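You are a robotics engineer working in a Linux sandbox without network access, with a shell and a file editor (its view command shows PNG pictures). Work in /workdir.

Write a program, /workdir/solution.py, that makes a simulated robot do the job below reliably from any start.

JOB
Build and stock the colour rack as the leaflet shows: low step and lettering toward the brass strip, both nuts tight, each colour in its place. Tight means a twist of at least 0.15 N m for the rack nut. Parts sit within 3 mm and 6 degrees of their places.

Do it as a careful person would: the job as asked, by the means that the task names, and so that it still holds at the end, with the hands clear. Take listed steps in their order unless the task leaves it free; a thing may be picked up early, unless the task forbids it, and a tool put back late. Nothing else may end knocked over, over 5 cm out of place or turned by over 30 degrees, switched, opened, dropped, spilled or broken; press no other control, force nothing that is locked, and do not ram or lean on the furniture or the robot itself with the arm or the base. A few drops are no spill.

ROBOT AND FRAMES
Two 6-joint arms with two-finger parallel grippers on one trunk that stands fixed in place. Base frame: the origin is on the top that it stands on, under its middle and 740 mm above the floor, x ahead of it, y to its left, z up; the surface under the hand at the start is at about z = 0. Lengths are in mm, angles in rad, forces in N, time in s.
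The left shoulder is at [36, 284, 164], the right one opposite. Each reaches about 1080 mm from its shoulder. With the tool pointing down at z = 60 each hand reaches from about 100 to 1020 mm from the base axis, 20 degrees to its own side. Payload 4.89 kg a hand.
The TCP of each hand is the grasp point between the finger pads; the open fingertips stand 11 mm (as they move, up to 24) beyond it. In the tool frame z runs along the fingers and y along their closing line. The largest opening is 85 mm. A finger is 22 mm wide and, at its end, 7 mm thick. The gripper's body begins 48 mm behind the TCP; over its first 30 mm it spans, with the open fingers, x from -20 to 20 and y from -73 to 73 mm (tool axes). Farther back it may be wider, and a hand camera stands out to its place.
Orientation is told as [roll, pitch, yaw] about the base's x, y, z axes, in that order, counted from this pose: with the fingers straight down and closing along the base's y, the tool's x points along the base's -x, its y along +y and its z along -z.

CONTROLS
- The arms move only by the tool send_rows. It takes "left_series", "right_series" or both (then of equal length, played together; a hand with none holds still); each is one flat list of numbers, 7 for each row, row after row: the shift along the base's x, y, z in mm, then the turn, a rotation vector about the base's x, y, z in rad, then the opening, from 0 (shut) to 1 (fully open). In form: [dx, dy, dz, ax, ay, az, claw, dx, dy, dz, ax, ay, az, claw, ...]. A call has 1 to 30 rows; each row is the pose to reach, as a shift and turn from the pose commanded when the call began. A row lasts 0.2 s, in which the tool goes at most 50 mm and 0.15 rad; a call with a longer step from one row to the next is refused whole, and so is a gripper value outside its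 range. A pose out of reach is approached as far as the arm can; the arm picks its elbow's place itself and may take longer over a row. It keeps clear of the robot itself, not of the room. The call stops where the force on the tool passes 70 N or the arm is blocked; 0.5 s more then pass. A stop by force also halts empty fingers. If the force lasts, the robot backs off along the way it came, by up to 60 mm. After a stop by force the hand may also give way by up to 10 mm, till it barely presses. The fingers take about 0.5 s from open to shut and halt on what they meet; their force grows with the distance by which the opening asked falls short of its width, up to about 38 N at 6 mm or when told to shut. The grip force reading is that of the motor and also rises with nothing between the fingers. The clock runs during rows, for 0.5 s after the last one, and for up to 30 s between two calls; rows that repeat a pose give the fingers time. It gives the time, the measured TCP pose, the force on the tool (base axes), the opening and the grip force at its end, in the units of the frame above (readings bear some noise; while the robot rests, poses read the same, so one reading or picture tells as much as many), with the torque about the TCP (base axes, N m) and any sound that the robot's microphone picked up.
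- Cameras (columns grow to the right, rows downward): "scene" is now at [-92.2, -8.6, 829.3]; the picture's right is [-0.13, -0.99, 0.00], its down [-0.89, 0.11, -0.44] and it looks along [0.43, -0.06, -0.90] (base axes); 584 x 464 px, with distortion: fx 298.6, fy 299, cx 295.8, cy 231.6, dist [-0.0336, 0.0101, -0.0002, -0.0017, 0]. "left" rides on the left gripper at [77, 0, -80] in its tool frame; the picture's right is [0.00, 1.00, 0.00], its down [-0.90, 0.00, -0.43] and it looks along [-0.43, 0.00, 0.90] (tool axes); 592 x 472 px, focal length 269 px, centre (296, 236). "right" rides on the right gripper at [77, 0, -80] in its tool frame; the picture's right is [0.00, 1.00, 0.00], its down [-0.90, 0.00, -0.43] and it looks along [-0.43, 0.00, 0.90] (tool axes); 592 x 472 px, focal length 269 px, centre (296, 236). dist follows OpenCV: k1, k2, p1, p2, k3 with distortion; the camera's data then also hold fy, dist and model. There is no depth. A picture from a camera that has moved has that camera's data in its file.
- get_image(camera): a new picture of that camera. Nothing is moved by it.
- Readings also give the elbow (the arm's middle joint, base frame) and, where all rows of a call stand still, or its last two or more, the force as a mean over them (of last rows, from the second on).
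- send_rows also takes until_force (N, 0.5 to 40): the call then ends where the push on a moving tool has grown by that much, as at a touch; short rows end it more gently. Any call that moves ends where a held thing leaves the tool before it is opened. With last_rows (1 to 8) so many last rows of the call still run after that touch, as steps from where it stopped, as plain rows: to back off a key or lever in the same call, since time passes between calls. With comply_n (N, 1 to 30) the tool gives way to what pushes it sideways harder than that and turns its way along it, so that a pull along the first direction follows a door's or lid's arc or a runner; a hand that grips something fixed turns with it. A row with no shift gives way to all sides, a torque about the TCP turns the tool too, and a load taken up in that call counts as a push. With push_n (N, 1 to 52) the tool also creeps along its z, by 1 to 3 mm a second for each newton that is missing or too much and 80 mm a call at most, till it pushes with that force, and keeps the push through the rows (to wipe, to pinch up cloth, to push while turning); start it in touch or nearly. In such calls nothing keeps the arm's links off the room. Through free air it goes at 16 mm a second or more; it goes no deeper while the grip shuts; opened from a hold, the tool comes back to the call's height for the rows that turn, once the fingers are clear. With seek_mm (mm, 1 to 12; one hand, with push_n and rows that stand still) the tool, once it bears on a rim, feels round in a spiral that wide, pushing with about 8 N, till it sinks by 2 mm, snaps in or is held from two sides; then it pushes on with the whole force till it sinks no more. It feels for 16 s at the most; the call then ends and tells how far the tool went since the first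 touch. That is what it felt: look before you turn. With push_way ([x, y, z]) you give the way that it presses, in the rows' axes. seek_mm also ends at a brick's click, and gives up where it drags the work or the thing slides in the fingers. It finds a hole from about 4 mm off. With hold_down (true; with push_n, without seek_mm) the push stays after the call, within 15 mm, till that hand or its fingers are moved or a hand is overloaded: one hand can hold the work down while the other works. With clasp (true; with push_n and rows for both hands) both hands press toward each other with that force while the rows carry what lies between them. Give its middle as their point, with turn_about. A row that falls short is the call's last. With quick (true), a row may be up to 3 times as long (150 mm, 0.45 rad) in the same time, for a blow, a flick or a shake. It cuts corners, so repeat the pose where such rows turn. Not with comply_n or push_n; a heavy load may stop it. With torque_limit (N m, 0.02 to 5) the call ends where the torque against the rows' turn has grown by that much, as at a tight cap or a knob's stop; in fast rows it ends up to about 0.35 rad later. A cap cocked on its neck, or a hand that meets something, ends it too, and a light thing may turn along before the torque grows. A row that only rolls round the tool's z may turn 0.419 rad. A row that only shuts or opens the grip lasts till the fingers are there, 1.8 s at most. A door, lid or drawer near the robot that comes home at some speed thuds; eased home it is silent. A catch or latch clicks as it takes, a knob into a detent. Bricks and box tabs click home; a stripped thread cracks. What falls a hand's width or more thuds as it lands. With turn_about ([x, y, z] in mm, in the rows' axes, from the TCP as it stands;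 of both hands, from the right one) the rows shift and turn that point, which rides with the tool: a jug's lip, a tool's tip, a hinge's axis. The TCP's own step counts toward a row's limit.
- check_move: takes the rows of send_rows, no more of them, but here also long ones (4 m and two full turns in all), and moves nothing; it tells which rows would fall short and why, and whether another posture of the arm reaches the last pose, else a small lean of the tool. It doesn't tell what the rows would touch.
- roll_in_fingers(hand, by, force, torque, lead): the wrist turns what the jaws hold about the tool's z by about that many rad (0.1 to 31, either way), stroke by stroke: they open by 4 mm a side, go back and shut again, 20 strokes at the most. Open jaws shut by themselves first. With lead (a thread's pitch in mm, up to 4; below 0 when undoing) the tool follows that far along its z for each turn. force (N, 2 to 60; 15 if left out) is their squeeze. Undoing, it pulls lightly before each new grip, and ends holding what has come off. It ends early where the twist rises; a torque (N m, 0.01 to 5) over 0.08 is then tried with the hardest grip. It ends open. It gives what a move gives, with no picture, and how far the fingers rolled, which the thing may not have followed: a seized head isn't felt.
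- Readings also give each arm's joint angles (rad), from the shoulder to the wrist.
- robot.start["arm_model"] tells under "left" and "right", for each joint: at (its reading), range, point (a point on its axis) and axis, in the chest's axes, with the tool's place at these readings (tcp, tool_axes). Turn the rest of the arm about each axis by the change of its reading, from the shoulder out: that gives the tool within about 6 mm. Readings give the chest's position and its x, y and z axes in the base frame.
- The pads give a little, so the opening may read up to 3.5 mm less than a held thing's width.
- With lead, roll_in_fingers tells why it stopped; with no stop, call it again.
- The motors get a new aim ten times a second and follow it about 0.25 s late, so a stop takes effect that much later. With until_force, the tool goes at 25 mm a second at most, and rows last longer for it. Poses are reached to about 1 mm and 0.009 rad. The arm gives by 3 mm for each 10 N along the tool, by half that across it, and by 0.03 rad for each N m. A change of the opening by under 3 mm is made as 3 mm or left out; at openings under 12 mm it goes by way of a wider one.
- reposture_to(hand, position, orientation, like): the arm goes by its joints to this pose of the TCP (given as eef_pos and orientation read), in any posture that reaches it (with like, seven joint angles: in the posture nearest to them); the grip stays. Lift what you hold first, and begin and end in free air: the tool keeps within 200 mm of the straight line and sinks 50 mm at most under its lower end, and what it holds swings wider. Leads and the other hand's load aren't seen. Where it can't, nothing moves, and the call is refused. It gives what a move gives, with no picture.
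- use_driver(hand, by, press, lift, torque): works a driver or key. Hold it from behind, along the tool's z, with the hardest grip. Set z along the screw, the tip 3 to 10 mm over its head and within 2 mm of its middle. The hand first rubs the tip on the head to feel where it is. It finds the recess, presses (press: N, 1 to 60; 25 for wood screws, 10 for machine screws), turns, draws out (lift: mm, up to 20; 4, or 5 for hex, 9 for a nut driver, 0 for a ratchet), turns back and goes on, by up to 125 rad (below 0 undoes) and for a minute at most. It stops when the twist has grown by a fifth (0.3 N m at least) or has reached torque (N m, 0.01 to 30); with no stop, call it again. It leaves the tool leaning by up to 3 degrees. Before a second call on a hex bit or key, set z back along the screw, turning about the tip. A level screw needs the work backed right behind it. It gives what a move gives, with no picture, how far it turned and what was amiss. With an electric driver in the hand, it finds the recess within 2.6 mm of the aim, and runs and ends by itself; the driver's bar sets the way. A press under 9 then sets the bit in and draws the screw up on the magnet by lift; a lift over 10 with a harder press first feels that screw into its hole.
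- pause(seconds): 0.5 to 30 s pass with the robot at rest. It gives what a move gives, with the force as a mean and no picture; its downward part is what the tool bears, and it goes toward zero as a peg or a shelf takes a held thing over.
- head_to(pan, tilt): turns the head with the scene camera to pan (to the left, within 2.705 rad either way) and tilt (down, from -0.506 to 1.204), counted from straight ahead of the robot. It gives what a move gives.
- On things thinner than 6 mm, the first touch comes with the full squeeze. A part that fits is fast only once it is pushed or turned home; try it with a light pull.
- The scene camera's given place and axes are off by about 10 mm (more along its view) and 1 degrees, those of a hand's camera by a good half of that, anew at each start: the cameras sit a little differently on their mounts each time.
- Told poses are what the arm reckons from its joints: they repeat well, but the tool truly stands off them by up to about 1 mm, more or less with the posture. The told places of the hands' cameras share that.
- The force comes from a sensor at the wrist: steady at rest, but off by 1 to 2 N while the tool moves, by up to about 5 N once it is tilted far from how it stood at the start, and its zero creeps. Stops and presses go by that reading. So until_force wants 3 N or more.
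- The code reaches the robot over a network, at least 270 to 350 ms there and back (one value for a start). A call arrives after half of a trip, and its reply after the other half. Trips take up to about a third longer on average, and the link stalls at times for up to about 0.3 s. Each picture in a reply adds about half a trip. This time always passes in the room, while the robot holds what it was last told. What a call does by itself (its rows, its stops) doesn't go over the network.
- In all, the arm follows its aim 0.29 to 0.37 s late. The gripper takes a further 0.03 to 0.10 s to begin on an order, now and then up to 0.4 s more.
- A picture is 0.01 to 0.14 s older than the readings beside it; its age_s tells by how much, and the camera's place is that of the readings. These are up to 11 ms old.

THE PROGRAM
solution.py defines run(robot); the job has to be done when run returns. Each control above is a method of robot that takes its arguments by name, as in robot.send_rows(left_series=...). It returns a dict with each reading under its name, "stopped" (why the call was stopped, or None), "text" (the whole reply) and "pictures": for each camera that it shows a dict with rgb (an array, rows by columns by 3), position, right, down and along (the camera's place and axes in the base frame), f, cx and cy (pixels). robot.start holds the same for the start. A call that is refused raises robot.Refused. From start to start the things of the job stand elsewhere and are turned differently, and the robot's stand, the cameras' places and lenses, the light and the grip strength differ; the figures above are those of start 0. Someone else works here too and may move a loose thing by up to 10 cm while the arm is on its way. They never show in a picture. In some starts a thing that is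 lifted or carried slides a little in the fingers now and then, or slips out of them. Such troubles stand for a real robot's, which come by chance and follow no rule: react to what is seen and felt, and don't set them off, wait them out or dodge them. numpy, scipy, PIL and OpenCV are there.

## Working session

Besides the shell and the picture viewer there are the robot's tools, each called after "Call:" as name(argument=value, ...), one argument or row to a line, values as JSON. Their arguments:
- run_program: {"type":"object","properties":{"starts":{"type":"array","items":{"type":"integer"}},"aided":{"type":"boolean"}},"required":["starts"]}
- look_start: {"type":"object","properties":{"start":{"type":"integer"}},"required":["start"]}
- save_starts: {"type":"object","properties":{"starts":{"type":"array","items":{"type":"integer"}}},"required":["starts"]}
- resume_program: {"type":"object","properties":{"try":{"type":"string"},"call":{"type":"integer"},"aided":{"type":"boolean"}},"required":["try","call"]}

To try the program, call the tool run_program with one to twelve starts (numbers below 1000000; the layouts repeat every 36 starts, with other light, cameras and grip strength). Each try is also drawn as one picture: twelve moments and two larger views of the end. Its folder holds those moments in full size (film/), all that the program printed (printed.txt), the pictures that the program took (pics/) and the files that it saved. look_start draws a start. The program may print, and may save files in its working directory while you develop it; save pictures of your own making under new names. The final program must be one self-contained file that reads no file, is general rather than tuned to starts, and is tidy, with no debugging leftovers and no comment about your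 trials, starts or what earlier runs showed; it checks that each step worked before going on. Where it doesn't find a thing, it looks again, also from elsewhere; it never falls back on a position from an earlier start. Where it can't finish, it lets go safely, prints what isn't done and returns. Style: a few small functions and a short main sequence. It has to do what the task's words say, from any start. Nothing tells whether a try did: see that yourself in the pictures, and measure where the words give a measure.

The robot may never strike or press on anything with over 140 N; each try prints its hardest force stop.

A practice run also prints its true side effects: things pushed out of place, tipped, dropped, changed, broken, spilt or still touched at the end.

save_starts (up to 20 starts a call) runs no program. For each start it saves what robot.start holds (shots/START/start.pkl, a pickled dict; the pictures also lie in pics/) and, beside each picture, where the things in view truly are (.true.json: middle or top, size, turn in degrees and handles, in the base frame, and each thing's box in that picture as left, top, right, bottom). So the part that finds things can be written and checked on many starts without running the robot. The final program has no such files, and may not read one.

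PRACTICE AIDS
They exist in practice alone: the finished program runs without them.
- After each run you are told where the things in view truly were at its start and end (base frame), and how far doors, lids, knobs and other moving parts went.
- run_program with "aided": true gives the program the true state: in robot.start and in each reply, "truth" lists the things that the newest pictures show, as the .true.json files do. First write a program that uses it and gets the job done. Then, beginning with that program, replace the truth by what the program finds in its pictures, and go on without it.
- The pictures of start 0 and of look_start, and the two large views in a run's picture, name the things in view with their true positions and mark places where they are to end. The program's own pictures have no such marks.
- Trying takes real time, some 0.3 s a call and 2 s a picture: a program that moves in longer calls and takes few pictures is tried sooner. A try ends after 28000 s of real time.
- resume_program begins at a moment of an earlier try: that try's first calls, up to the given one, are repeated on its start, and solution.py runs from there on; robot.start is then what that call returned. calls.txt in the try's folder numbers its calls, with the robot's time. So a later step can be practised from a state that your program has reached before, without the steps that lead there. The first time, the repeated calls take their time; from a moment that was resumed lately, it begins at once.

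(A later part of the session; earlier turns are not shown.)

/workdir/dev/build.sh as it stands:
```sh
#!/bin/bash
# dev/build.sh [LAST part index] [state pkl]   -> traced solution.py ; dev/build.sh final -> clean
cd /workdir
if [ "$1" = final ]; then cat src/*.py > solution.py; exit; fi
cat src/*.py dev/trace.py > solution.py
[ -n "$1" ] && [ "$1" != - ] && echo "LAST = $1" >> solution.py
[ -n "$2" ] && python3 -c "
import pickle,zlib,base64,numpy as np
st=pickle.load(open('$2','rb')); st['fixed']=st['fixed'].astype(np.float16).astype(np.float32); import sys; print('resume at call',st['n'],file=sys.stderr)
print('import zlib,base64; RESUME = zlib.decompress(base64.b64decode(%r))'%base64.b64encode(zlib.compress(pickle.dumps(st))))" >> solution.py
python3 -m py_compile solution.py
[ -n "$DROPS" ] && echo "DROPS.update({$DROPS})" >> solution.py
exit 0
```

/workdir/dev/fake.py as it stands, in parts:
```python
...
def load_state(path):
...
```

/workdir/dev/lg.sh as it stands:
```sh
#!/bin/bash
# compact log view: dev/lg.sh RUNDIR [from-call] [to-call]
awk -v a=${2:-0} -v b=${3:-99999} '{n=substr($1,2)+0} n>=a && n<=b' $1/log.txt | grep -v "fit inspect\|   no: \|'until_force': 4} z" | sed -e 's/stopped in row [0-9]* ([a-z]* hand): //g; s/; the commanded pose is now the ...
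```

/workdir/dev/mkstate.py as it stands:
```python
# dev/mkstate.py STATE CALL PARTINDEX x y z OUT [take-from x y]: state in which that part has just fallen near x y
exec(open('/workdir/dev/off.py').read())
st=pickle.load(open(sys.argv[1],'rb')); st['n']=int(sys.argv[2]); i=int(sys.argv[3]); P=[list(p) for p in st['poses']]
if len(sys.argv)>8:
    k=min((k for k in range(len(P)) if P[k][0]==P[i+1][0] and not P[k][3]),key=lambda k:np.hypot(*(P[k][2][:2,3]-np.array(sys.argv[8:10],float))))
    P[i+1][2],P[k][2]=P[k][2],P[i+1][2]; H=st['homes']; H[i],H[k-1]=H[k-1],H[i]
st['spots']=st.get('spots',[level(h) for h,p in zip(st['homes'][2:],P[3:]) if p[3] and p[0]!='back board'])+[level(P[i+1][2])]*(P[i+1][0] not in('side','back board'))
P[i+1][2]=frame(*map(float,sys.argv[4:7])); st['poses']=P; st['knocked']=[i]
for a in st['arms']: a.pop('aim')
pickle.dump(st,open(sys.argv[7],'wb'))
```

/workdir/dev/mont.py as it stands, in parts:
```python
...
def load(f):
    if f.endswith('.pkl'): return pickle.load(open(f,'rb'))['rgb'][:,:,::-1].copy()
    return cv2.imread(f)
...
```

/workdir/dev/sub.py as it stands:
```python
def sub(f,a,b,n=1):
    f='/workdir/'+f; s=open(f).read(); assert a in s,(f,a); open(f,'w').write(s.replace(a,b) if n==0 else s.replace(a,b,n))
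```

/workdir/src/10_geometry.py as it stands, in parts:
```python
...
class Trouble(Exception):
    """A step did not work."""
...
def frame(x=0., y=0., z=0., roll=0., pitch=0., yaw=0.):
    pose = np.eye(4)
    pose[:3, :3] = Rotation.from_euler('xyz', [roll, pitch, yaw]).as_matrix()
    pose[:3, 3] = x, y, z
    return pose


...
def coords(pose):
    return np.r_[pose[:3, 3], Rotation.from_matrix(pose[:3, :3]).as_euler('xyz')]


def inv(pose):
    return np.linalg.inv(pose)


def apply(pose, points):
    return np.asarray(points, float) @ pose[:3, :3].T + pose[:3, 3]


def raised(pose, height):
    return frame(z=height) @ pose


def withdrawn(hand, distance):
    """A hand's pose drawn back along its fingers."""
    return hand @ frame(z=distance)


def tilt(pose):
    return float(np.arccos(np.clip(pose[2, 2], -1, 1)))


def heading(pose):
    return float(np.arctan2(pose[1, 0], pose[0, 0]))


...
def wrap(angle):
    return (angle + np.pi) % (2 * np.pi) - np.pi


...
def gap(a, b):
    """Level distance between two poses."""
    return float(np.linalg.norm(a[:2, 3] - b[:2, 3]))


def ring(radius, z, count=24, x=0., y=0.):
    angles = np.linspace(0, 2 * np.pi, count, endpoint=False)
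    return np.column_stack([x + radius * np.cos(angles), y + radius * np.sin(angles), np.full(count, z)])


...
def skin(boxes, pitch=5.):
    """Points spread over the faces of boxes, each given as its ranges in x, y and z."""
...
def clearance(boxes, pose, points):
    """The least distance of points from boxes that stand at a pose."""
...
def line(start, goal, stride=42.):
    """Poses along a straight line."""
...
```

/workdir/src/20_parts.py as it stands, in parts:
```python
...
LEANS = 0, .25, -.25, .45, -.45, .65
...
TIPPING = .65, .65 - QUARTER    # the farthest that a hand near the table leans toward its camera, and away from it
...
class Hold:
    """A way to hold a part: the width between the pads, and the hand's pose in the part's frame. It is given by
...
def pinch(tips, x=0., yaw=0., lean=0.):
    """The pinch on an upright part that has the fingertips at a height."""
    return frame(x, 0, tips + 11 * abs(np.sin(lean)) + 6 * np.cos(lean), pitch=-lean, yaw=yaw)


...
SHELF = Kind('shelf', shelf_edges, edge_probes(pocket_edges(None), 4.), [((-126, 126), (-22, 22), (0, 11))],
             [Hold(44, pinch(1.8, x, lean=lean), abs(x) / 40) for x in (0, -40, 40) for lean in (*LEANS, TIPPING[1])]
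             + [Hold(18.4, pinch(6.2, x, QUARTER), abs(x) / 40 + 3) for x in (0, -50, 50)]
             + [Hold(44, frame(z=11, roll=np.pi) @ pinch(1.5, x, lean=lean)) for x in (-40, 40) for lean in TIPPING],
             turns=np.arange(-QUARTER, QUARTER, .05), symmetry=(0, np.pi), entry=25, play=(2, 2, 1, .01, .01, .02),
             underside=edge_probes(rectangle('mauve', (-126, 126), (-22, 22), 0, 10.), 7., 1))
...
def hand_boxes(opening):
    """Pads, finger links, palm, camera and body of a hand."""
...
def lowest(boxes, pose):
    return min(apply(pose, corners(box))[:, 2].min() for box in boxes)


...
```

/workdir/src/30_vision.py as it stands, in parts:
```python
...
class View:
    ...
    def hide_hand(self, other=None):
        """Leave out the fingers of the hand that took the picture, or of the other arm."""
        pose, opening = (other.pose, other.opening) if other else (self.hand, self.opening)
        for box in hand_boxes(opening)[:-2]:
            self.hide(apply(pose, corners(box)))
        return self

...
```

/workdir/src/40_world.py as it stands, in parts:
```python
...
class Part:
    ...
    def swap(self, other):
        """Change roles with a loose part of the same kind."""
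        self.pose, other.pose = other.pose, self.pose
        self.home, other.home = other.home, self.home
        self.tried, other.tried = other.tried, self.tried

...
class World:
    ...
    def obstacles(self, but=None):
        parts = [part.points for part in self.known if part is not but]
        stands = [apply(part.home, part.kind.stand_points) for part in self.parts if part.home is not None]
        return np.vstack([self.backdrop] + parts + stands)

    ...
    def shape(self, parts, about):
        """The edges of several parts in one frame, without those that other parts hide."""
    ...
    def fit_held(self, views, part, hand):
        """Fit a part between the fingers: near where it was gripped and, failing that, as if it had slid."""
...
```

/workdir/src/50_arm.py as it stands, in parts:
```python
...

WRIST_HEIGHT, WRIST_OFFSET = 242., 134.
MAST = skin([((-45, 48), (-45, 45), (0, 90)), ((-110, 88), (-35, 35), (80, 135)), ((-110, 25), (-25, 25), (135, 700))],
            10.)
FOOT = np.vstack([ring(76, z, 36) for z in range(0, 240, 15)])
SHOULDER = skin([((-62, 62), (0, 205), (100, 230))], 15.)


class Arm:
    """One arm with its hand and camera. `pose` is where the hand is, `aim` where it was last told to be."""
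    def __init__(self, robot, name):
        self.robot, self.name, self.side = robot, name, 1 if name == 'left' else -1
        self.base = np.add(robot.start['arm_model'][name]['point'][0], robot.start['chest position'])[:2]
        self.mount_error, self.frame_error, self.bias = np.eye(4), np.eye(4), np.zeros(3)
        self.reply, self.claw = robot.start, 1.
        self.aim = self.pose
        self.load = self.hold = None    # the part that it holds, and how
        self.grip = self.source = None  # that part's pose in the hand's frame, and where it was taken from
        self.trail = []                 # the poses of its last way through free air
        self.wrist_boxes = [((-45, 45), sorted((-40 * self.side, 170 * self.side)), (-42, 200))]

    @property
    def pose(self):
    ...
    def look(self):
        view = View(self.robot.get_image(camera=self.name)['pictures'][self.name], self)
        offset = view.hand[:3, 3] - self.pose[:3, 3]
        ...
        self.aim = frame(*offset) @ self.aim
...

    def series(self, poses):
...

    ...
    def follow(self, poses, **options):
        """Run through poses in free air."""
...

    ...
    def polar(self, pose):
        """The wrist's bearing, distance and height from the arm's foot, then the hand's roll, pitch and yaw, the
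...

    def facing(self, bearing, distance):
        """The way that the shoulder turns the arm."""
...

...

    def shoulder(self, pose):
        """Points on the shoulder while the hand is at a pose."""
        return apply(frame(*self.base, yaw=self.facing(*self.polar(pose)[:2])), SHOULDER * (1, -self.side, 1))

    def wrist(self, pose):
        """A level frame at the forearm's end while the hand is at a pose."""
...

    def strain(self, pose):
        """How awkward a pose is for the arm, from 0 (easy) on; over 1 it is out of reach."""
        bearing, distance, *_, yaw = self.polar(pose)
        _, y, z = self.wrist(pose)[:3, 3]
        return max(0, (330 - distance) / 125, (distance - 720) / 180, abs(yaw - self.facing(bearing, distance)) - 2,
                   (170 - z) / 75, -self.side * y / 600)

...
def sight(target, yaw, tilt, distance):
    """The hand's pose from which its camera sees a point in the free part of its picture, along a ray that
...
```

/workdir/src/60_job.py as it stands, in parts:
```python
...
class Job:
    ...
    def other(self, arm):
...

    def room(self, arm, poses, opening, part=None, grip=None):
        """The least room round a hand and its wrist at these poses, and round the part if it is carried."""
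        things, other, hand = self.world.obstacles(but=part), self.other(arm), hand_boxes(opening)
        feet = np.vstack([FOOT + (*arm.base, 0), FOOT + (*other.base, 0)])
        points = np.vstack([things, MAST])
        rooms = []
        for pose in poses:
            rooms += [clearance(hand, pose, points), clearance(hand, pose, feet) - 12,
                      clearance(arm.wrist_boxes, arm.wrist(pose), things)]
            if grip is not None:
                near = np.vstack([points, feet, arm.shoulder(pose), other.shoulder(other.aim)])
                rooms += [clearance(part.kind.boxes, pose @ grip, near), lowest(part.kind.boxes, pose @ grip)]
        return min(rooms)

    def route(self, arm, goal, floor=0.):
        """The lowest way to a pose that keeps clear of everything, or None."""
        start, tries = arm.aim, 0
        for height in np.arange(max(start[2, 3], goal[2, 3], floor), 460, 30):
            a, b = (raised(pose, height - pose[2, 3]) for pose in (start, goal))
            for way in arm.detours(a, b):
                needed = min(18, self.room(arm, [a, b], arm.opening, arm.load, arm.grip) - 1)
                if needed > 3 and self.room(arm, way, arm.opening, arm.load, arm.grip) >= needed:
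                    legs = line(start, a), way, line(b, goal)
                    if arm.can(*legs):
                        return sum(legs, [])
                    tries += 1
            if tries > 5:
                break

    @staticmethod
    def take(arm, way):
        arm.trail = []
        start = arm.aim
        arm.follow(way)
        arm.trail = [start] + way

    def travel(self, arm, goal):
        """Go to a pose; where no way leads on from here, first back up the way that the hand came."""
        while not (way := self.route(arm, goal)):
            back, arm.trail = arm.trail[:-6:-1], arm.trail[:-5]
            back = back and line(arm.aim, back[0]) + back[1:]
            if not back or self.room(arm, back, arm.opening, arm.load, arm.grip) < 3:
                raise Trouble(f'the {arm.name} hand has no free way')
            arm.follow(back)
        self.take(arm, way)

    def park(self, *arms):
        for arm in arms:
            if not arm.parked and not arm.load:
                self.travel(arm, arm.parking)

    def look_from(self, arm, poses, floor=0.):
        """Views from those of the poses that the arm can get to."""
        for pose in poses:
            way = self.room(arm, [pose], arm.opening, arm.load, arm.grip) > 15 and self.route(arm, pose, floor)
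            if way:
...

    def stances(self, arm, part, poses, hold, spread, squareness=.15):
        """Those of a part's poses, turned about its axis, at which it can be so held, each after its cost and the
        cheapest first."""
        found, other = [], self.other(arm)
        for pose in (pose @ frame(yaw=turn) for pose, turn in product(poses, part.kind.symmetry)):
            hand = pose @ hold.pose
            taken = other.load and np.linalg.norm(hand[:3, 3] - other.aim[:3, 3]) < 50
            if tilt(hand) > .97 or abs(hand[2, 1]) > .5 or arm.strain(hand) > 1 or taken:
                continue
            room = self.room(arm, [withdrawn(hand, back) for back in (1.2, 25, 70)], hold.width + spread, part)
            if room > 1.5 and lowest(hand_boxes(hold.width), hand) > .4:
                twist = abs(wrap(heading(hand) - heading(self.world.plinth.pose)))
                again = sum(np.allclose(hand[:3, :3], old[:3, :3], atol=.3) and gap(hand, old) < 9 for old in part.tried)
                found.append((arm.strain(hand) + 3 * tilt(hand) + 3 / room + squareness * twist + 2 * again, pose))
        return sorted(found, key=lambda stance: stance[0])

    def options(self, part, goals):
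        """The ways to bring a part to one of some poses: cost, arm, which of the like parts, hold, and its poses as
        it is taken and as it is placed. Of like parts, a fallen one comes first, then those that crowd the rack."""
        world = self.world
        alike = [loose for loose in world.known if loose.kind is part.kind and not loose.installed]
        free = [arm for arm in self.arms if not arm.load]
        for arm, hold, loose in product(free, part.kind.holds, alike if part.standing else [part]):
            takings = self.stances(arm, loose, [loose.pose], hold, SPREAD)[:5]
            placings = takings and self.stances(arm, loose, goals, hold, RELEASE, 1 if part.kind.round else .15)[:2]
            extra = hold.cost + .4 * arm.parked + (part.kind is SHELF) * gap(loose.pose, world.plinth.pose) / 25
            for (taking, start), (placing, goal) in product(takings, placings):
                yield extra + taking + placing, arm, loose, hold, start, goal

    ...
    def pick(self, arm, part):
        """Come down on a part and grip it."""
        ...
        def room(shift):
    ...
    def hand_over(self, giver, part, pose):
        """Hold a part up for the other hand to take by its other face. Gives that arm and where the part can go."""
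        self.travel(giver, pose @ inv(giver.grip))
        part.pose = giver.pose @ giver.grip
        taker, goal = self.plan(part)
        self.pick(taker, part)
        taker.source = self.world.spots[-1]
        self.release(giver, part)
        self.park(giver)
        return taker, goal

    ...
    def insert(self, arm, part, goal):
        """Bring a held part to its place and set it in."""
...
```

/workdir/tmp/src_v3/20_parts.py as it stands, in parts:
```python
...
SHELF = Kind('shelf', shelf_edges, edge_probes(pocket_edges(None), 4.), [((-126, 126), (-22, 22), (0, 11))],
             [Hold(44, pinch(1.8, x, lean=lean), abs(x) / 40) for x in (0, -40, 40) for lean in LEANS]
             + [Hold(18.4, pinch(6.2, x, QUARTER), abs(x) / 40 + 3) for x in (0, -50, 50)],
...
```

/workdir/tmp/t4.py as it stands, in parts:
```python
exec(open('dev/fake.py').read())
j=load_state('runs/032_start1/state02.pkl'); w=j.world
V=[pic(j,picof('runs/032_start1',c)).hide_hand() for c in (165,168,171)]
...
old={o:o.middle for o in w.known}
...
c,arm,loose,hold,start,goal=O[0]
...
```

View /workdir/runs/033_start1/film.png

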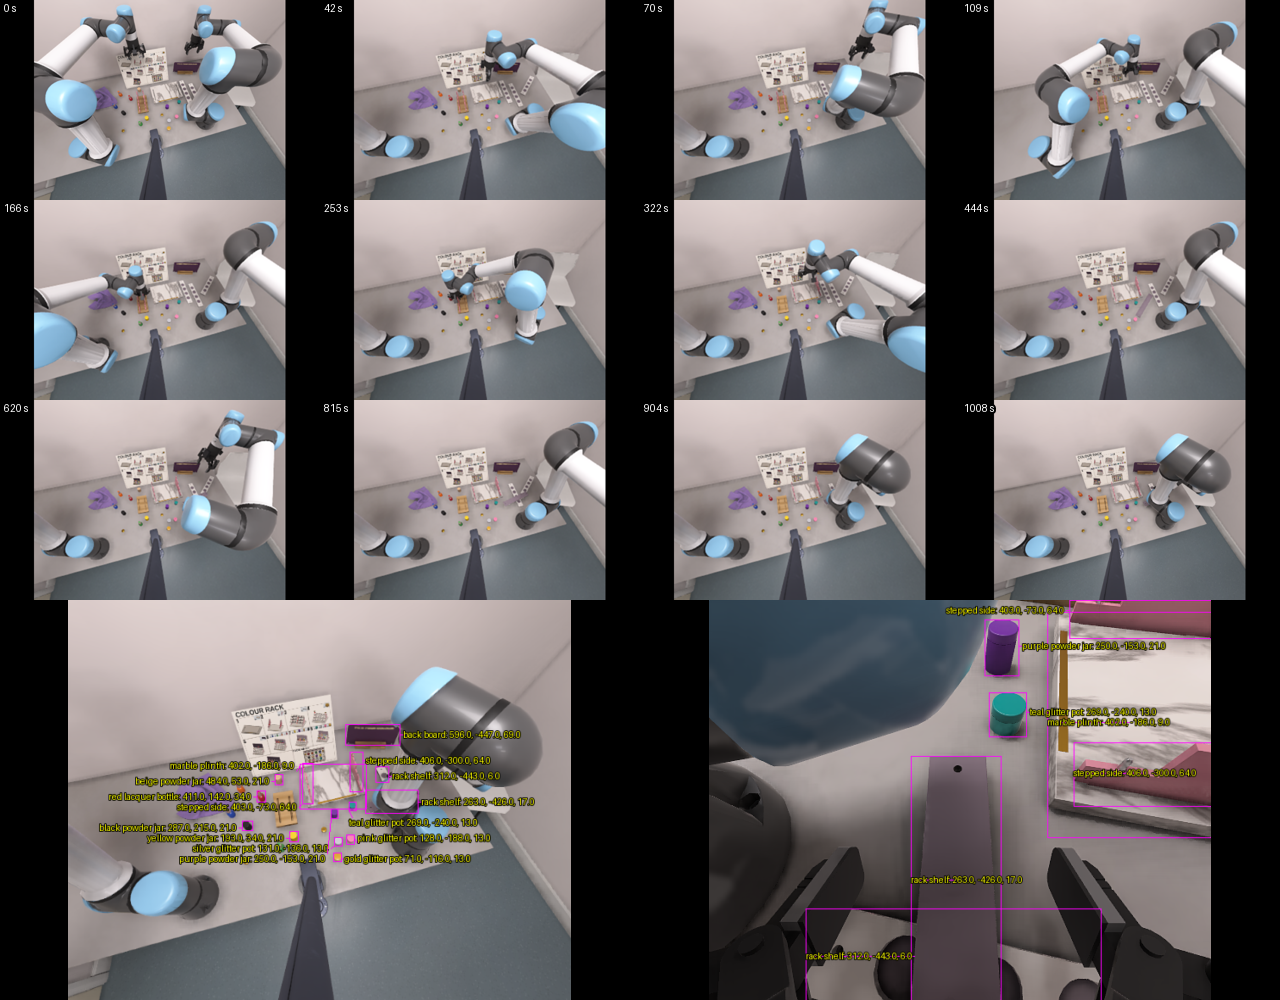

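```bash
cd /workdir && python3 - <<'E'
import sys; sys.path.insert(0,'dev')
from sub import sub
A,J='src/50_arm.py','src/60_job.py'
sub(A,"WRIST_HEIGHT, WRIST_OFFSET = 242., 134.\n","WRIST_HEIGHT, WRIST_OFFSET, SHOULDER_HEIGHT, UPPER_ARM, FOREARM = 242., 134., 163., 425., 392.\n")
sub(A,"SHOULDER = skin([((-62, 62), (0, 205), (100, 230))], 15.)\n","""SHOULDER = skin([((-62, 62), (0, 205), (100, 230))], 15.)
TUBE = np.vstack([ring(1, z) for z in np.linspace(0, 1, 30)])
""")
sub(A,'''    def shoulder(self, pose):
        """Points on the shoulder while the hand is at a pose."""
        return apply(frame(*self.base, yaw=self.facing(*self.polar(pose)[:2])), SHOULDER * (1, -self.side, 1))

''','')
sub(A,'''    def strain(self, pose):
''','''    def links(self, pose):
        """Points on the shoulder, the upper arm, the forearm and the wrist while the hand is at a pose."""
        wrist = self.wrist(pose)
        turret = frame(*self.base, yaw=heading(wrist))
        out, _, up = apply(inv(turret), wrist[:3, 3]) - (0, 0, SHOULDER_HEIGHT)
        reach = min(np.hypot(out, up), UPPER_ARM + FOREARM - 1)
        lean = np.arctan2(out, up) - np.arccos((UPPER_ARM ** 2 + reach ** 2 - FOREARM ** 2) / (2 * UPPER_ARM * reach))
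        upper = turret @ frame(0, -138 * self.side, SHOULDER_HEIGHT, pitch=lean)
        bend = np.arccos((reach ** 2 - UPPER_ARM ** 2 - FOREARM ** 2) / (2 * UPPER_ARM * FOREARM))
        lower = upper @ frame(0, 131 * self.side, UPPER_ARM, pitch=bend)
        return np.vstack([apply(turret, SHOULDER * (1, -self.side, 1)), apply(upper, TUBE * (58, 58, UPPER_ARM)),
                          apply(lower, TUBE * (48, 48, FOREARM)), apply(wrist, self.wrist_points)])

    def strain(self, pose):
''')
sub(A,"(-42, 200))]\n","(-42, 200))]\n        self.wrist_points = skin(self.wrist_boxes, 15.)\n")
sub(J,"near = np.vstack([points, feet, arm.shoulder(pose), other.shoulder(other.aim)])","near = np.vstack([points, arm.links(pose)] + [feet] + [idle])")
sub(J,"near = np.vstack([points, arm.links(pose)] + [feet] + [idle])","near = np.vstack([points, feet, idle, arm.links(pose)])")
sub(J,"        points = np.vstack([things, MAST])\n","        points, idle = np.vstack([things, MAST]), other.links(other.aim)\n")
E
cat > tmp/t5.py <<'E'
exec(open('dev/fake.py').read())
j=load_state('runs/032_start1/state02.pkl'); w=j.world; arm=j.arms[0]
print('elbow check', arm.links(frame(518.3,-214.8,314.5))[len(SHOULDER)+720:][:24].mean(0), j.arms[1].links(frame(524.3, 201.4, 293.8))[len(SHOULDER)+720:][:24].mean(0))
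p=w.shelves[0]; q=min(w.shelves,key=lambda s:np.hypot(*(s.pose[:2,3]-(367,-367)))); p.swap(q)
hold=[h for h in SHELF.holds if h.width==18.4][0]
start=[p.pose@frame(yaw=t) for t in (0,np.pi)]; start=[s for s in start if abs(heading(s@hold.pose)-1.57)<.1][0]
arm.hold=hold; arm.load=p; arm.grip=inv(hold.pose); arm.aim=raised(start@hold.pose,32); arm.reply=dict(arm.reply,right_opening=18.)
L=Arm.links; Arm.links=lambda s,pose: L(s,pose)[:len(SHOULDER)]
rack=w.plinth.pose; way=j.route(arm,sight(apply(rack, (10, 0, 60)), heading(rack), .45,290))
for pose in way:
    P=L(arm,pose); n=len(SHOULDER); print(coords(pose).round(2),[round(clearance(SHELF.boxes,pose@arm.grip,Q)) for Q in (P[:n],P[n:n+720],P[n+720:n+1440],P[n+1440:])])
E
python3 tmp/t5.py
```

```text
elbow check [  52.214 -414.088  587.947] [ 65.529 411.89  587.943]
[ 366.91 -366.83  103.56    0.      0.      1.57] [40, 40, 40, 40]
[ 366.91 -366.83  144.3     0.      0.      1.57] [40, 40, 40, 40]
[ 366.91 -366.83  185.04    0.      0.      1.57] [40, 40, 40, 40]
[ 366.91 -366.83  225.77    0.      0.      1.57] [40, 40, 40, 40]
[ 366.91 -366.83  266.51    0.      0.      1.57] [40, 40, 40, 40]
[ 364.76 -346.37  265.74   -0.     -0.02    1.44] [40, 40, 40, 40]
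[ 363.4  -326.37  265.11    0.     -0.05    1.31] [40, 40, 40, 40]
[ 362.76 -307.13  264.62   -0.     -0.07    1.18] [40, 40, 40, 40]
[ 362.72 -288.98  264.27   -0.     -0.1     1.05] [40, 40, 40, 40]
[ 363.12 -272.19  264.06    0.     -0.12    0.92] [40, 40, 40, 40]
[ 365.3  -256.23  264.     -0.     -0.15    0.79] [40, 40, 40, 40]
[ 368.52 -241.32  264.07    0.     -0.17    0.66] [40, 40, 40, 40]
[ 371.94 -227.73  264.28    0.     -0.19    0.53] [40, 40, 40, 40]
[ 375.2  -215.52  264.63    0.     -0.22    0.4 ] [40, 40, 40, 40]
[ 377.87 -204.69  265.12   -0.     -0.24    0.27] [40, 40, 40, 40]
[ 379.57 -195.2   265.75    0.     -0.27    0.14] [40, 40, 40, 40]
[ 379.87 -186.96  266.51   -0.     -0.29    0.01] [40, 40, 40, 40]
[ 379.87 -186.96  266.51   -0.     -0.29    0.01] [40, 40, 40, 40]
```

```bash
cd /workdir && cat > dev/sheet.py <<'E'
import sys,cv2,numpy as np
# dev/sheet.py COLS SCALE files... -> tmp/m.png
c,s=int(sys.argv[1]),float(sys.argv[2]); ims=[cv2.imread(f) for f in sys.argv[3:]]
h,w=int(ims[0].shape[0]*s),int(ims[0].shape[1]*s); ims=[cv2.resize(i,(w,h),interpolation=cv2.INTER_AREA) for i in ims]
while len(ims)%c: ims.append(ims[0]*0)
cv2.imwrite('/workdir/tmp/m.png',np.vstack([np.hstack(ims[i:i+c]) for i in range(0,len(ims),c)]))
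E
python3 dev/sheet.py 3 .45 runs/033_start1/f0364* runs/033_start1/f0366* runs/033_start1/f0369*; python3 -c "
import pickle
for n in (364,366,369):
    print([ {k:t[k] for k in ('centre','yaw','tilt')} for t in pickle.load(open('runs/033_start1/truth%04d.pkl'%n,'rb')) if 'shelf' in t['name'] and t['centre'][2]>100])"; W=200 dev/lg.sh runs/033_start1 420 470 | head; grep -c "   no:" runs/033_start1/log.txt; grep "   no:" runs/033_start1/log.txt | cut -c1-150 | awk 'NR%8==0'
```

```text
[{'centre': [265.0, -84.0, 270.0], 'yaw': -110.0, 'tilt': 78}]
[{'centre': [266.0, -84.0, 270.0], 'yaw': -110.0, 'tilt': 78}]
[{'centre': [265.0, -84.0, 270.0], 'yaw': -110.0, 'tilt': 78}]
[421 889s] fit fit_level shelf right agree 0.93 [-0.06 1. 0. ] [0. 0. 1.]
[424 894s] fit fit_level shelf right agree 0.89 [-0.16 -0.24 0. ] [ 0. 0. -0.]
[425 896s] picked, opening 44.0 F [1.0, 0.4, 2.1]
[434 900s] !! travel the right hand has no free way
[441 918s] lower: True calls 2 [-0.36 0.27 0.01] F [1.6, 0.9, 0.6]
252
[225 504s]    no: left hand would fall short: row 7, 8 (row 7: the arm would meet the other arm; short by 13.0 mm and 0.157 rad;
[236 511s]    no: left hand would fall short: row 6, 7, 8, 9, 10, 11, 12, 13, 14 (row 6: joint 3 at its end (1 is at the shoulde
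[244 511s]    no: left hand would fall short: row 6, 7, 8, 9, 10, 11, 12, 13 (row 6: joint 3 at its end (1 is at the shoulder); 
[260 545s]    no: right hand would fall short: row 13 (row 13: the arm would meet the robot's body; short by 37.0 mm and 0.0 rad
[337 721s]    no: right hand would fall short: row 9, 10, 11, 12 (row 9: the arm would meet the robot's body; short by 42.0 mm a
[347 721s]    no: right hand would fall short: row 6, 7, 8, 9, 10, 11, 12, 13, 14 (row 6: the arm would meet the robot's body; s
[356 721s]    no: right hand would fall short: row 6, 7, 8, 9, 10, 11 (row 6: the arm would meet the other arm; short by 79.0 mm
[401 834s]    no: right hand would fall short: row 12 (row 12: the arm would meet the robot's body; short by 41.0 mm and 0.0 rad
[434 900s]    no: right hand would fall short: row 1, 2, 3, 4, 5, 6, 7, 8, 9 (row 1: the arm would meet the robot's body; short 
[451 922s]    no: right hand would fall short: row 2, 3, 4, 5, 6, 7, 8, 9 (row 2: the arm would meet the robot's body; short by 
[459 922s]    no: right hand would fall short: row 2, 3, 4, 5, 6, 7, 8, 9, 10, 11, 12, 13, 14, 15, 16 (row 2: the arm would meet
[467 922s]    no: right hand would fall short: row 2, 3, 4, 5, 6, 7, 8, 9 (row 2: the arm would meet the robot's body; short by 
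[475 922s]    no: right hand would fall short: row 2, 3, 4, 5, 6, 7, 8 (row 2: the arm would meet the robot's body; short by 25.
[483 922s]    no: right hand would fall short: row 2, 3, 4, 5, 6, 7, 8, 9, 10, 11, 12, 13, 14, 15 (row 2: the arm would meet the
[492 944s]    no: right hand would fall short: row 1, 2, 3, 4, 5, 6, 7, 8, 9, 10, 11, 12, 13, 14, 15, 16, 17 (row 1: the arm wou
[500 944s]    no: right hand would fall short: row 1, 2, 3, 4, 5, 6, 7, 8, 9, 10, 11 (row 1: the arm would meet the robot's body
[508 944s]    no: right hand would fall short: row 1, 2, 3, 4, 5, 6, 7, 8, 9, 10, 11, 12, 13, 14, 15, 16 (row 1: the arm would m
[516 944s]    no: right hand would fall short: row 1, 2, 3, 4, 5, 6, 7, 8, 9, 10, 11, 12, 13, 14, 15, 16 (row 1: the arm would m
[524 944s]    no: right hand would fall short: row 1, 2, 3, 4, 5, 6, 7, 8, 9, 10, 11, 12, 13, 14, 15 (row 1: the arm would meet 
[532 944s]    no: right hand would fall short: row 1, 2, 3, 4, 5, 6, 7, 8, 9, 10, 11, 12, 13, 14, 15, 16 (row 1: the arm would m
[540 944s]    no: right hand would fall short: row 1, 2, 3, 4, 5, 6, 7, 8 (row 1: the arm would meet the robot's body; short by 
[548 944s]    no: right hand would fall short: row 1, 2, 3, 4, 5, 6, 7, 8, 9, 10, 11, 12, 13 (row 1: the arm would meet the robo
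[556 944s]    no: right hand would fall short: row 1, 2, 3, 4, 5, 6, 7, 8, 9, 10, 11, 12, 13, 14, 15, 16, 17 (row 1: the arm wou
[564 944s]    no: right hand would fall short: row 1, 2, 3, 4, 5, 6, 7, 8 (row 1: the arm would meet the robot's body; short by 
[572 944s]    no: right hand would fall short: row 1, 2, 3, 4, 5, 6, 7, 8, 9, 10, 11, 12, 13, 14, 15 (row 1: the arm would meet 
[580 944s]    no: right hand would fall short: row 1, 2, 3, 4, 5, 6, 7, 8, 9, 10, 11 (row 1: the arm would meet the robot's body
[588 944s]    no: right hand would fall short: row 1, 2, 3, 4, 5, 6, 7, 8, 9 (row 1: the arm would meet the robot's body; short 
[596 944s]    no: right hand would fall short: row 1, 2, 3, 4, 5, 6, 7, 8, 9, 10, 11, 12, 13, 14, 15 (row 1: the arm would meet 
[604 944s]    no: right hand would fall short: row 1, 2, 3, 4, 5, 6, 7, 8, 9, 10, 11, 12, 13, 14 (row 1: the arm would meet the 
[612 944s]    no: right hand would fall short: row 1, 2, 3, 4, 5, 6, 7, 8, 9, 10 (row 1: the arm would meet the robot's body; sh
[620 944s]    no: right hand would fall short: row 1, 2, 3, 4, 5, 6, 7, 8, 9, 10, 11, 12, 13, 14, 15 (row 1: the arm would meet 
```

View /workdir/tmp/m.png

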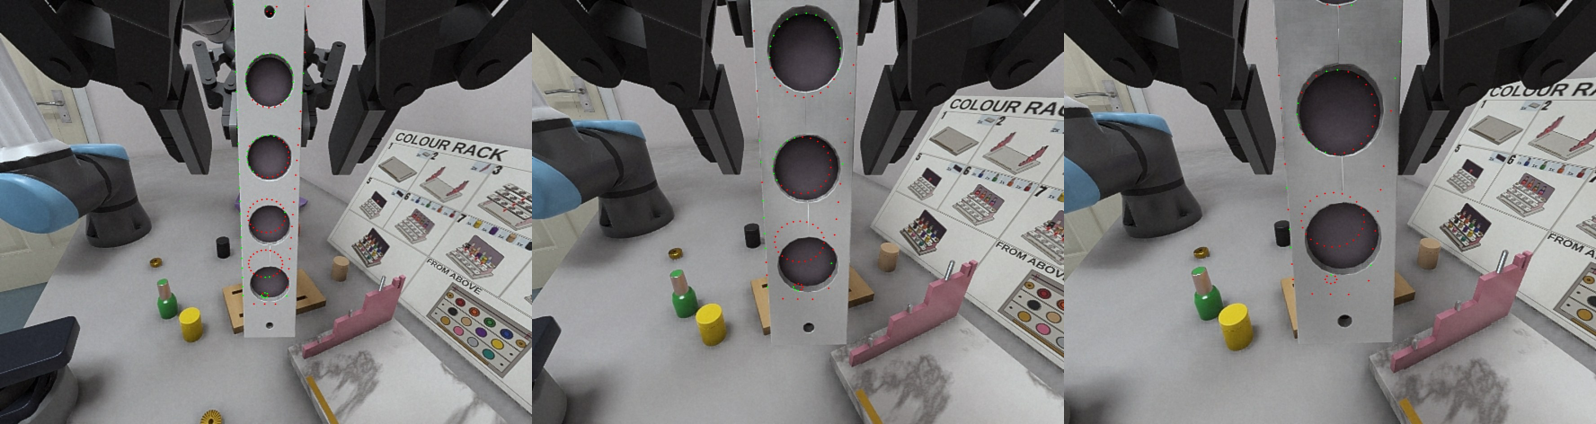

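```bash
cd /workdir && awk '{n=substr($1,2)+0} n>=425 && n<=456' runs/033_start1/log.txt | cut -c1-170; sed -n 425,450p runs/033_start1/calls.txt | cut -c1-100 | tr '\n' ';'
```

```text
[425 896s]  picked, opening 44.0 F [1.0, 0.4, 2.1]
[428 900s]    no: right hand would fall short: row 1, 2, 3, 4, 5, 6, 7 (row 1: the arm would meet the robot's body; short by 26.
[429 900s]    no: right hand would fall short: row 1, 2, 3, 4, 5, 6, 7, 8 (row 1: the arm would meet the robot's body; short by 
[430 900s]    no: right hand would fall short: row 1, 2, 3, 4, 5, 6, 7 (row 1: the arm would meet the robot's body; short by 25.
[431 900s]    no: right hand would fall short: row 1, 2, 3, 4, 5, 6, 7, 8, 9 (row 1: the arm would meet the robot's body; short 
[432 900s]    no: right hand would fall short: row 1, 2, 3, 4, 5, 6, 7, 8 (row 1: the arm would meet the robot's body; short by 
[433 900s]    no: right hand would fall short: row 1, 2, 3, 4, 5, 6, 7, 8, 9, 10, 11, 12 (row 1: the arm would meet the robot's 
[434 900s]    no: right hand would fall short: row 1, 2, 3, 4, 5, 6, 7, 8, 9 (row 1: the arm would meet the robot's body; short 
[434 900s] !! travel the right hand has no free way
[441 918s]    send_rows {'until_force': 4} z 34.7 F [1.6, 0.9, 0.6] open 44.0 stopped in row 20 (right hand): the force on the tool changed by as much as was asked; the {
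[441 918s]  lower: True calls 2 [-0.36  0.27  0.01] F [1.6, 0.9, 0.6]
[444 922s]    no: right hand would fall short: row 2, 3, 4, 5, 6, 7, 8, 9 (row 2: the arm would meet the robot's body; short by 
[445 922s]    no: right hand would fall short: row 2, 3, 4, 5, 6, 7 (row 2: the arm would meet the robot's body; short by 19.0 m
[446 922s]    no: right hand would fall short: row 2, 3, 4, 5, 6, 7 (row 2: the arm would meet the robot's body; short by 19.0 m
[447 922s]    no: right hand would fall short: row 2, 3, 4, 5, 6, 7, 8, 9 (row 2: the arm would meet the robot's body; short by 
[448 922s]    no: right hand would fall short: row 2, 3, 4, 5, 6, 7, 8 (row 2: the arm would meet the robot's body; short by 29.
[449 922s]    no: right hand would fall short: row 2, 3, 4, 5, 6, 7 (row 2: the arm would meet the robot's body; short by 29.0 m
[450 922s]    no: right hand would fall short: row 2, 3, 4, 5, 6, 7, 8, 9, 10, 11 (row 2: the arm would meet the robot's body; s
[451 922s]    no: right hand would fall short: row 2, 3, 4, 5, 6, 7, 8, 9 (row 2: the arm would meet the robot's body; short by 
[452 922s]    no: right hand would fall short: row 2, 3, 4, 5, 6, 7, 8 (row 2: the arm would meet the robot's body; short by 25.
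[453 922s]    no: right hand would fall short: row 2, 3, 4, 5, 6, 7, 8, 9, 10, 11, 12 (row 2: the arm would meet the robot's bod
[454 922s]    no: right hand would fall short: row 2, 3, 4, 5, 6, 7, 8, 9, 10 (row 2: the arm would meet the robot's body; short
[455 922s]    no: right hand would fall short: row 2, 3, 4, 5, 6, 7, 8, 9 (row 2: the arm would meet the robot's body; short by 
[456 922s]    no: right hand would fall short: row 2, 3, 4, 5, 6, 7, 8, 9, 10, 11, 12, 13, 14, 15, 16 (row 2: the arm would meet
425 895.9 s send_rows;426 897.3 s send_rows;427 899.6 s send_rows;428 900.6 s check_move;429 901.8 s check_move;430 902.5 s check_move;431 903.3 s check_move;432 904.0 s check_move;433 904.8 s check_move;434 905.5 s check_move;435 907.0 s send_rows;436 907.4 s check_move;437 909.2 s send_rows;438 910.6 s send_rows;439 912.0 s send_rows;440 913.4 s send_rows;441 918.5 s send_rows;442 920.1 s send_rows;443 921.9 s send_rows;444 922.4 s check_move;445 922.9 s check_move;446 923.4 s check_move;447 923.9 s check_move;448 924.3 s check_move;449 924.8 s check_move;450 925.2 s check_move;
```

```bash
cd /workdir && python3 - <<'E'
import sys; sys.path.insert(0,'dev')
from sub import sub
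P,A,J='src/20_parts.py','src/50_arm.py','src/60_job.py'
s=open(J).read(); a=s.index('    @staticmethod\n    def take'); b=s.index('    def park(')
s=s[:a]+'''    @staticmethod
    def take(arm, way):
        start = arm.aim
        arm.follow(way)
        arm.trail += [start] + way

    def travel(self, arm, goal):
        """Go to a pose; where no way leads on from here, first back up the way that the hand came."""
        for _ in range(6):
            if way := self.route(arm, goal):
                return self.take(arm, way)
            back = arm.trail and line(arm.aim, arm.trail[-1]) + arm.trail[-2:-4:-1]
            if not back or self.room(arm, back, arm.opening, arm.load, arm.grip) < 3:
                break
            del arm.trail[-3:]
            arm.follow(back)
        raise Trouble(f'the {arm.name} hand has no free way')

'''+s[b:]
open(J,'w').write(s)
sub(A,"# the poses of its last way through free air","# the poses of its ways through free air")
sub(P,"for x in (0, -40, 40) for lean in (*LEANS, TIPPING[1])]","for x in (0, -40, 40) for lean in LEANS]")
sub(P,"""             + [Hold(44, frame(z=11, roll=np.pi) @ pinch(1.5, x, lean=lean)) for x in (-40, 40) for lean in TIPPING],
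""","""             + [Hold(44, face @ pinch(1.5, x, lean=lean), 1) for x in (-20, 20) for lean in TIPPING
                for face in (frame(), frame(z=11, roll=np.pi))],
""")
sub(J,"""        self.pick(taker, part)
""","""        self.world.fit_held([taker.look().hide_hand()], part, giver.pose)
        self.pick(taker, part)
""")
E
dev/build.sh 2 tmp/s_flip.pkl
```

```text
resume at call 162
```

Call:
resume_program(
  try="032_start1",
  call=162,
  aided=true,
)

```text
start 1: the program crashed; ended at 637 s after 153 calls; force stops 0; side effects: none; picture: runs/034_start1/film.png
truly, at the start (base frame, mm): marble plinth middle [402.0, -186.0, 9.0], turned -90.0 degrees; stepped side middle [337.0, 75.0, 62.0], turned -93.0 degrees; stepped side middle [334.0, 23.0, 62.0], turned -93.0 degrees; rack shelf middle [368.0, -366.0, 6.0], turned 0.0 degrees; rack shelf middle [311.0, -442.0, 6.0], turned 0.0 degrees; rack shelf middle [379.0, -603.0, 6.0], turned -48.0 degrees; back board middle [596.0, -447.0, 69.0], turned -106.0 degrees; gold glitter pot middle [71.0, -116.0, 13.0], turned -180.0 degrees; pink glitter pot middle [148.0, -205.0, 13.0], turned -10.0 degrees; silver glitter pot middle [131.0, -136.0, 13.0], turned 127.0 degrees; teal glitter pot middle [271.0, -268.0, 13.0], turned 100.0 degrees; black powder jar middle [287.0, 215.0, 21.0], turned -153.0 degrees; beige powder jar middle [484.0, 53.0, 21.0], turned -5.0 degrees; purple powder jar middle [250.0, -153.0, 21.0], turned 171.0 degrees; yellow powder jar middle [193.0, 34.0, 21.0], turned 6.0 degrees; red lacquer bottle middle [411.0, 142.0, 34.0], turned -108.0 degrees
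truly, at the end (base frame, mm): marble plinth middle [402.0, -186.0, 9.0], turned -90.0 degrees; stepped side middle [406.0, -300.0, 64.0], turned -90.0 degrees; stepped side middle [403.0, -73.0, 64.0], turned -90.0 degrees; rack shelf middle [233.0, -314.0, 11.0], turned -53.0 degrees; rack shelf middle [311.0, -442.0, 6.0], turned 0.0 degrees; rack shelf middle [379.0, -603.0, 6.0], turned -48.0 degrees; back board middle [596.0, -447.0, 69.0], turned -106.0 degrees; gold glitter pot middle [71.0, -116.0, 13.0], turned -180.0 degrees; pink glitter pot middle [128.0, -188.0, 13.0], turned -50.0 degrees; silver glitter pot middle [131.0, -136.0, 13.0], turned 127.0 degrees; teal glitter pot middle [269.0, -240.0, 13.0], turned 123.0 degrees; black powder jar middle [287.0, 215.0, 21.0], turned -153.0 degrees; beige powder jar middle [484.0, 53.0, 21.0], turned -5.0 degrees; purple powder jar middle [250.0, -153.0, 21.0], turned 171.0 degrees; yellow powder jar middle [193.0, 34.0, 21.0], turned 6.0 degrees; red lacquer bottle middle [411.0, 142.0, 34.0], turned -108.0 degrees
t the tool; the commanded pose is now the measured one.
The shelf: the right hand has no free way.
Traceback (most recent call last):
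  File "solution.py", line 1743, in run
    _run(robot)
    ~~~~^^^^^^^
  File "solution.py", line 1610, in run
    if not job.build():
           ~~~~~~~~~^^
  File "solution.py", line 1600, in build
    if not part.installed and not self.install(part) and part not in world.stock:
                                  ~~~~~~~~~~~~^^^^^^
  File "solution.py", line 1741, in install
    return inst(j, part)
  File "solution.py", line 1649, in g
    try: r = f(self, *a, **k)
             ~^^^^^^^^^^^^^^^
  File "solution.py", line 1585, in install
    self.look_for(part)
    ~~~~~~~~~~~~~^^^^^^
  File "solution.py", line 1649, in g
    try: r = f(self, *a, **k)
             ~^^^^^^^^^^^^^^^
  File "solution.py", line 1649, in g
    try: r = f(self, *a, **k)
             ~^^^^^^^^^^^^^^^
  File "solution.py", line 1280, in look_for
    if not self.search(part):
           ~~~~~~~~~~~^^^^^^
  File "solution.py", line 1267, in search
    views = self.look_round(spot[:3, 3], (340, 400), .4, 3)
  File "solution.py", line 1199, in look_round
    self.park(self.other(arm))
    ~~~~~~~~~^^^^^^^^^^^^^^^^^
  File "solution.py", line 1185, in park
    self.travel(arm, arm.parking)
    ~~~~~~~~~~~^^^^^^^^^^^^^^^^^^
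  File "solution.py", line 1649, in g
    try: r = f(self, *a, **k)
             ~^^^^^^^^^^^^^^^
  File "solution.py", line 1179, in travel
    arm.follow(back)
    ~~~~~~~~~~^^^^^^
  File "solution.py", line 1023, in follow
    stopped = self.send(poses + poses[-1:], **options)
  File "solution.py", line 1649, in g
    try: r = f(self, *a, **k)
             ~^^^^^^^^^^^^^^^
  File "solution.py", line 1014, in send
    self.reply = self.robot.send_rows(**self.series(part), **options)
                 ~~~~~~~~~~~~~~~~~~~~^^^^^^^^^^^^^^^^^^^^^^^^^^^^^^^^
  File "solution.py", line 1630, in call
    rep = getattr(s._r, name)(**k); _S['clock'] = rep.get('clock', _S['clock'])
Refused: row 2 steps farther than a row can; nothing moved
```

```bash
cd /workdir && grep -v "   no:" runs/034_start1/log.txt | awk '{n=substr($1,2)+0} n>=199' | cut -c1-170; grep "   no:" runs/034_start1/log.txt | awk '{n=substr($1,2)+0} n>=199' | cut -c1-150 | awk 'NR%7==1'
```

```text
[199 444s]  LOOKED shelf [ 234.3  -310.19    5.5 ] tilt 180 truth None
[202 457s]  plan right hand [ 256.59 -334.47   23.74    0.      0.92   -0.83] w 44 goal [265.04  58.26 302.97  -0.    -0.65   1.17]
[203 457s]    fit fit_level shelf right agree 0.92 [0.32 0.09 0.  ] [ 0.  0. -2.]
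[205 459s]    fit fit_level shelf right agree 0.88 [-0.41  0.81  0.  ] [0. 0. 1.]
[208 463s]    fit fit_level shelf right agree 0.91 [-0.21  0.22  0.  ] [0. 0. 0.]
[209 466s]  picked, opening 44.0 F [1.5, -0.5, 1.8]
[211 469s]    send_rows {} z 55.9 F [1.1, -0.3, 1.0] open 35.2 stopped in row 4 (right hand): the held thing left the tool; the commanded pose is now the measured one {} 
[211 469s] !! lift the right hand did not arrive: stopped in row 4 (right hand): the held thing left the tool; the commanded pose is now the measured one
[250 520s]    review silver pot 0.44
[250 520s] find silver pot True (array([ 112.31, -126.83,   13.  ]), 'tilt 0.00')
[250 520s] find shelf True (array([ 232.14, -314.67,   11.61]), 'tilt 3.10')
[270 568s]    fit fit_loose shelf left agree 0.94 [ 0.43 -0.49  0.13] [-17.  -4.   3.]
[270 568s]    fit fit_level shelf left agree 0.94 [ 0.01 -0.   -0.  ] [-0.  0.  0.]
[273 580s]  LOOKED shelf [ 232.8  -314.73   11.49] tilt 177 truth (270, [233.0, -314.0, 11.0], -53.0, 177)
[277 596s]  plan right hand [ 228.59 -308.18   29.43   -0.05    0.88   -0.97] w 44 goal [265.04  58.26 262.97  -0.    -0.65   1.17]
[278 596s]    fit fit_level shelf right agree 0.94 [ 0.3   0.02 -0.  ] [-0.  0.  1.]
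[280 598s]    fit fit_level shelf right agree 0.98 [-0.42  0.62  0.  ] [-0.  0. -1.]
[283 602s]    fit fit_level shelf right agree 0.95 [ 0.4  -0.08  0.  ] [-0.  0.  1.]
[284 605s]  picked, opening 44.0 F [0.8, -0.7, 2.6]
[292 608s] !! travel the right hand has no free way
[299 625s]    send_rows {'until_force': 4} z 29.5 F [0.9, -0.4, 2.0] open 44.0 stopped in row 20 (right hand): the force on the tool changed by as much as was asked; the 
[299 625s]  lower: True calls 2 [ 0.28 -0.07  0.49] F [0.9, -0.4, 2.0]
[223 501s]    no: left hand would fall short: row 7, 8 (row 7: the arm would meet the other arm; short by 5.0 mm and 0.087 rad; 
[230 501s]    no: left hand would fall short: row 9, 10 (row 9: the arm would meet the other arm; short by 14.0 mm and 0.175 rad
[240 511s]    no: left hand would fall short: row 7, 8, 9, 10, 11, 12, 13, 14 (row 7: the arm would meet the other arm; short by
[247 511s]    no: left hand would fall short: row 7, 8, 9, 10, 11, 12, 13, 14, 15, 16 (row 7: the arm would meet the other arm; 
[287 608s]    no: right hand would fall short: row 1, 2, 3, 4, 5, 6, 7, 8 (row 1: the arm would meet the robot's body; short by 
[303 629s]    no: right hand would fall short: row 2, 3, 4, 5, 6, 7, 8, 9 (row 2: the arm would meet the robot's body; short by 
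[311 634s]    no: right hand would fall short: row 1, 2, 3, 4, 5, 6, 7 (row 1: the arm would meet the robot's body; short by 38.
```

```bash
cd /workdir && python3 - <<'E'
import sys; sys.path.insert(0,'dev')
from sub import sub
P,A,J='src/20_parts.py','src/50_arm.py','src/60_job.py'
sub(J,"""            back = arm.trail and line(arm.aim, arm.trail[-1]) + arm.trail[-2:-4:-1]
""","""            stops = [arm.aim] + arm.trail[:-4:-1]
            back = sum(map(line, stops, stops[1:]), [])
""")
sub(A,'''        """Points on the shoulder, the upper arm, the forearm and the wrist while the hand is at a pose."""''','''        """Points on the shoulder and upper arm, and on the forearm and wrist, while the hand is at a pose."""''')
sub(A,'''        return np.vstack([apply(turret, SHOULDER * (1, -self.side, 1)), apply(upper, TUBE * (58, 58, UPPER_ARM)),
                          apply(lower, TUBE * (48, 48, FOREARM)), apply(wrist, self.wrist_points)])
''','''        return (np.vstack([apply(turret, SHOULDER * (1, -self.side, 1)), apply(upper, TUBE * (58, 58, UPPER_ARM))]),
                np.vstack([apply(lower, TUBE * (48, 48, FOREARM)), apply(wrist, self.wrist_points)]))
''')
sub(A,'''            self.reply = self.robot.send_rows(**self.series(part), **options)
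''','''            try:
                self.reply = self.robot.send_rows(**self.series(part), **options)
            except self.robot.Refused as refusal:
                raise Trouble(f'a move was refused: {refusal}')
''')
s=open(J).read(); a=s.index('    def room('); b=s.index('    def route(')
s=s[:a]+'''    def room(self, arm, poses, opening, part=None, grip=None):
        """The least room round a hand and its wrist at these poses, and round the part if it is carried."""
        things, other, hand = self.world.obstacles(but=part), self.other(arm), hand_boxes(opening)
        feet = np.vstack([FOOT + (*arm.base, 0), FOOT + (*other.base, 0)])
        points, idle = np.vstack([things, MAST]), other.links(other.aim)
        rooms = []
        for pose in poses:
            upper, lower = arm.links(pose)
            rooms += [clearance(hand, pose, np.vstack([points, upper])), clearance(hand, pose, feet) - 12,
                      clearance(arm.wrist_boxes, arm.wrist(pose), things)]
            if grip is not None:
                near = np.vstack([points, feet, upper, lower, *idle])
                rooms += [clearance(part.kind.boxes, pose @ grip, near), lowest(part.kind.boxes, pose @ grip)]
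        return min(rooms)

'''+s[b:]
a=s.index('    def stances('); b=s.index('    def options(')
s=s[:a]+'''    def effort(self, arm, part, hand, hold, spread):
        """What it costs to hold a part with the hand at a pose: infinite where the hand does not get there."""
        other = self.other(arm)
        taken = other.load and np.linalg.norm(hand[:3, 3] - other.aim[:3, 3]) < 50
        if tilt(hand) > .97 or abs(hand[2, 1]) > .5 or arm.strain(hand) > 1 or taken:
            return np.inf
        room = self.room(arm, [withdrawn(hand, back) for back in (1.2, 25, 70)], hold.width + spread, part)
        if room < 1.5 or lowest(hand_boxes(hold.width), hand) < .4:
            return np.inf
        cramped = self.room(arm, [raised(hand, 70), raised(hand, 140)], hold.width, part, inv(hold.pose)) < 6
        again = sum(np.allclose(hand[:3, :3], old[:3, :3], atol=.3) and gap(hand, old) < 9 for old in part.tried)
        return arm.strain(hand) + 3 * tilt(hand) + 3 / room + 2 * (cramped + again)

    def stances(self, arm, part, poses, hold, spread, squareness=.15):
        """Those of a part's poses, turned about its axis, at which it can be so held, each after its cost and the
        cheapest first."""
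        found = []
        for pose in (pose @ frame(yaw=turn) for pose, turn in product(poses, part.kind.symmetry)):
            twist = abs(wrap(heading(pose @ hold.pose) - heading(self.world.plinth.pose)))
            found.append((self.effort(arm, part, pose @ hold.pose, hold, spread) + squareness * twist, pose))
        return sorted((stance for stance in found if stance[0] < np.inf), key=lambda stance: stance[0])

'''+s[b:]
open(J,'w').write(s)
E
python3 tmp/t4.py 2>&1 | head -12; cat > tmp/t6.py <<'E'
exec(open('dev/fake.py').read())
j=load_state('runs/032_start1/state02.pkl'); arm=j.arms[0]
for c in ([228.59,-308.18,29.43,-0.05,0.88,-0.97],[257.23,-399.93,35.01,0.,0.92,-1.36],[256.59,-334.47,23.74,0.,0.92,-0.83]):
    print([round(clearance(hand_boxes(44),raised(frame(*c),z),arm.links(raised(frame(*c),z))[0])) for z in range(0,300,30)])
E
python3 tmp/t6.py
```

```text
<sys>:0: UserWarning: Gimbal lock detected. Setting third angle to zero since it is not possible to uniquely determine all angles.
review 1.8564331531524658 [('teal pot', array([-2.9, 31.1, -1.4]))]
True [ 234.412 -310.702   11.       3.142    0.      -0.83 ] 4.517434597015381
1 0 0.3s
1 0 0.3s
0 0 0.3s
72 18 12.0s
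  15.27 left [ 214.273 -288.661   25.899   -0.      -0.65    -0.83 ] [275.802 -56.277 299.856   0.      0.921   1.171] [270. -70. 270.]
  15.27 left [ 214.273 -288.661   25.899   -0.      -0.65    -0.83 ] [275.802 -56.277 339.856   0.      0.921   1.171] [270. -70. 310.]
  15.38 right [ 214.273 -288.661   25.899   -0.      -0.65    -0.83 ] [275.802 -83.723 299.856   0.      0.921  -1.171] [270. -70. 270.]
  15.38 right [ 214.273 -288.661   25.899   -0.      -0.65    -0.83 ] [275.802 -83.723 339.856   0.      0.921  -1.171] [270. -70. 310.]
  15.43 left [ 241.255 -318.19    25.899   -0.      -0.65    -0.83 ] [275.802 -56.277 259.856   0.      0.921   1.171] [270. -70. 270.]
[8, 8, 0, 0, 0, 0, 0, 0, 19, 40]
[13, 10, 0, 0, 0, 0, 0, 0, 24, 40]
[40, 40, 32, 24, 24, 24, 24, 24, 36, 40]
```

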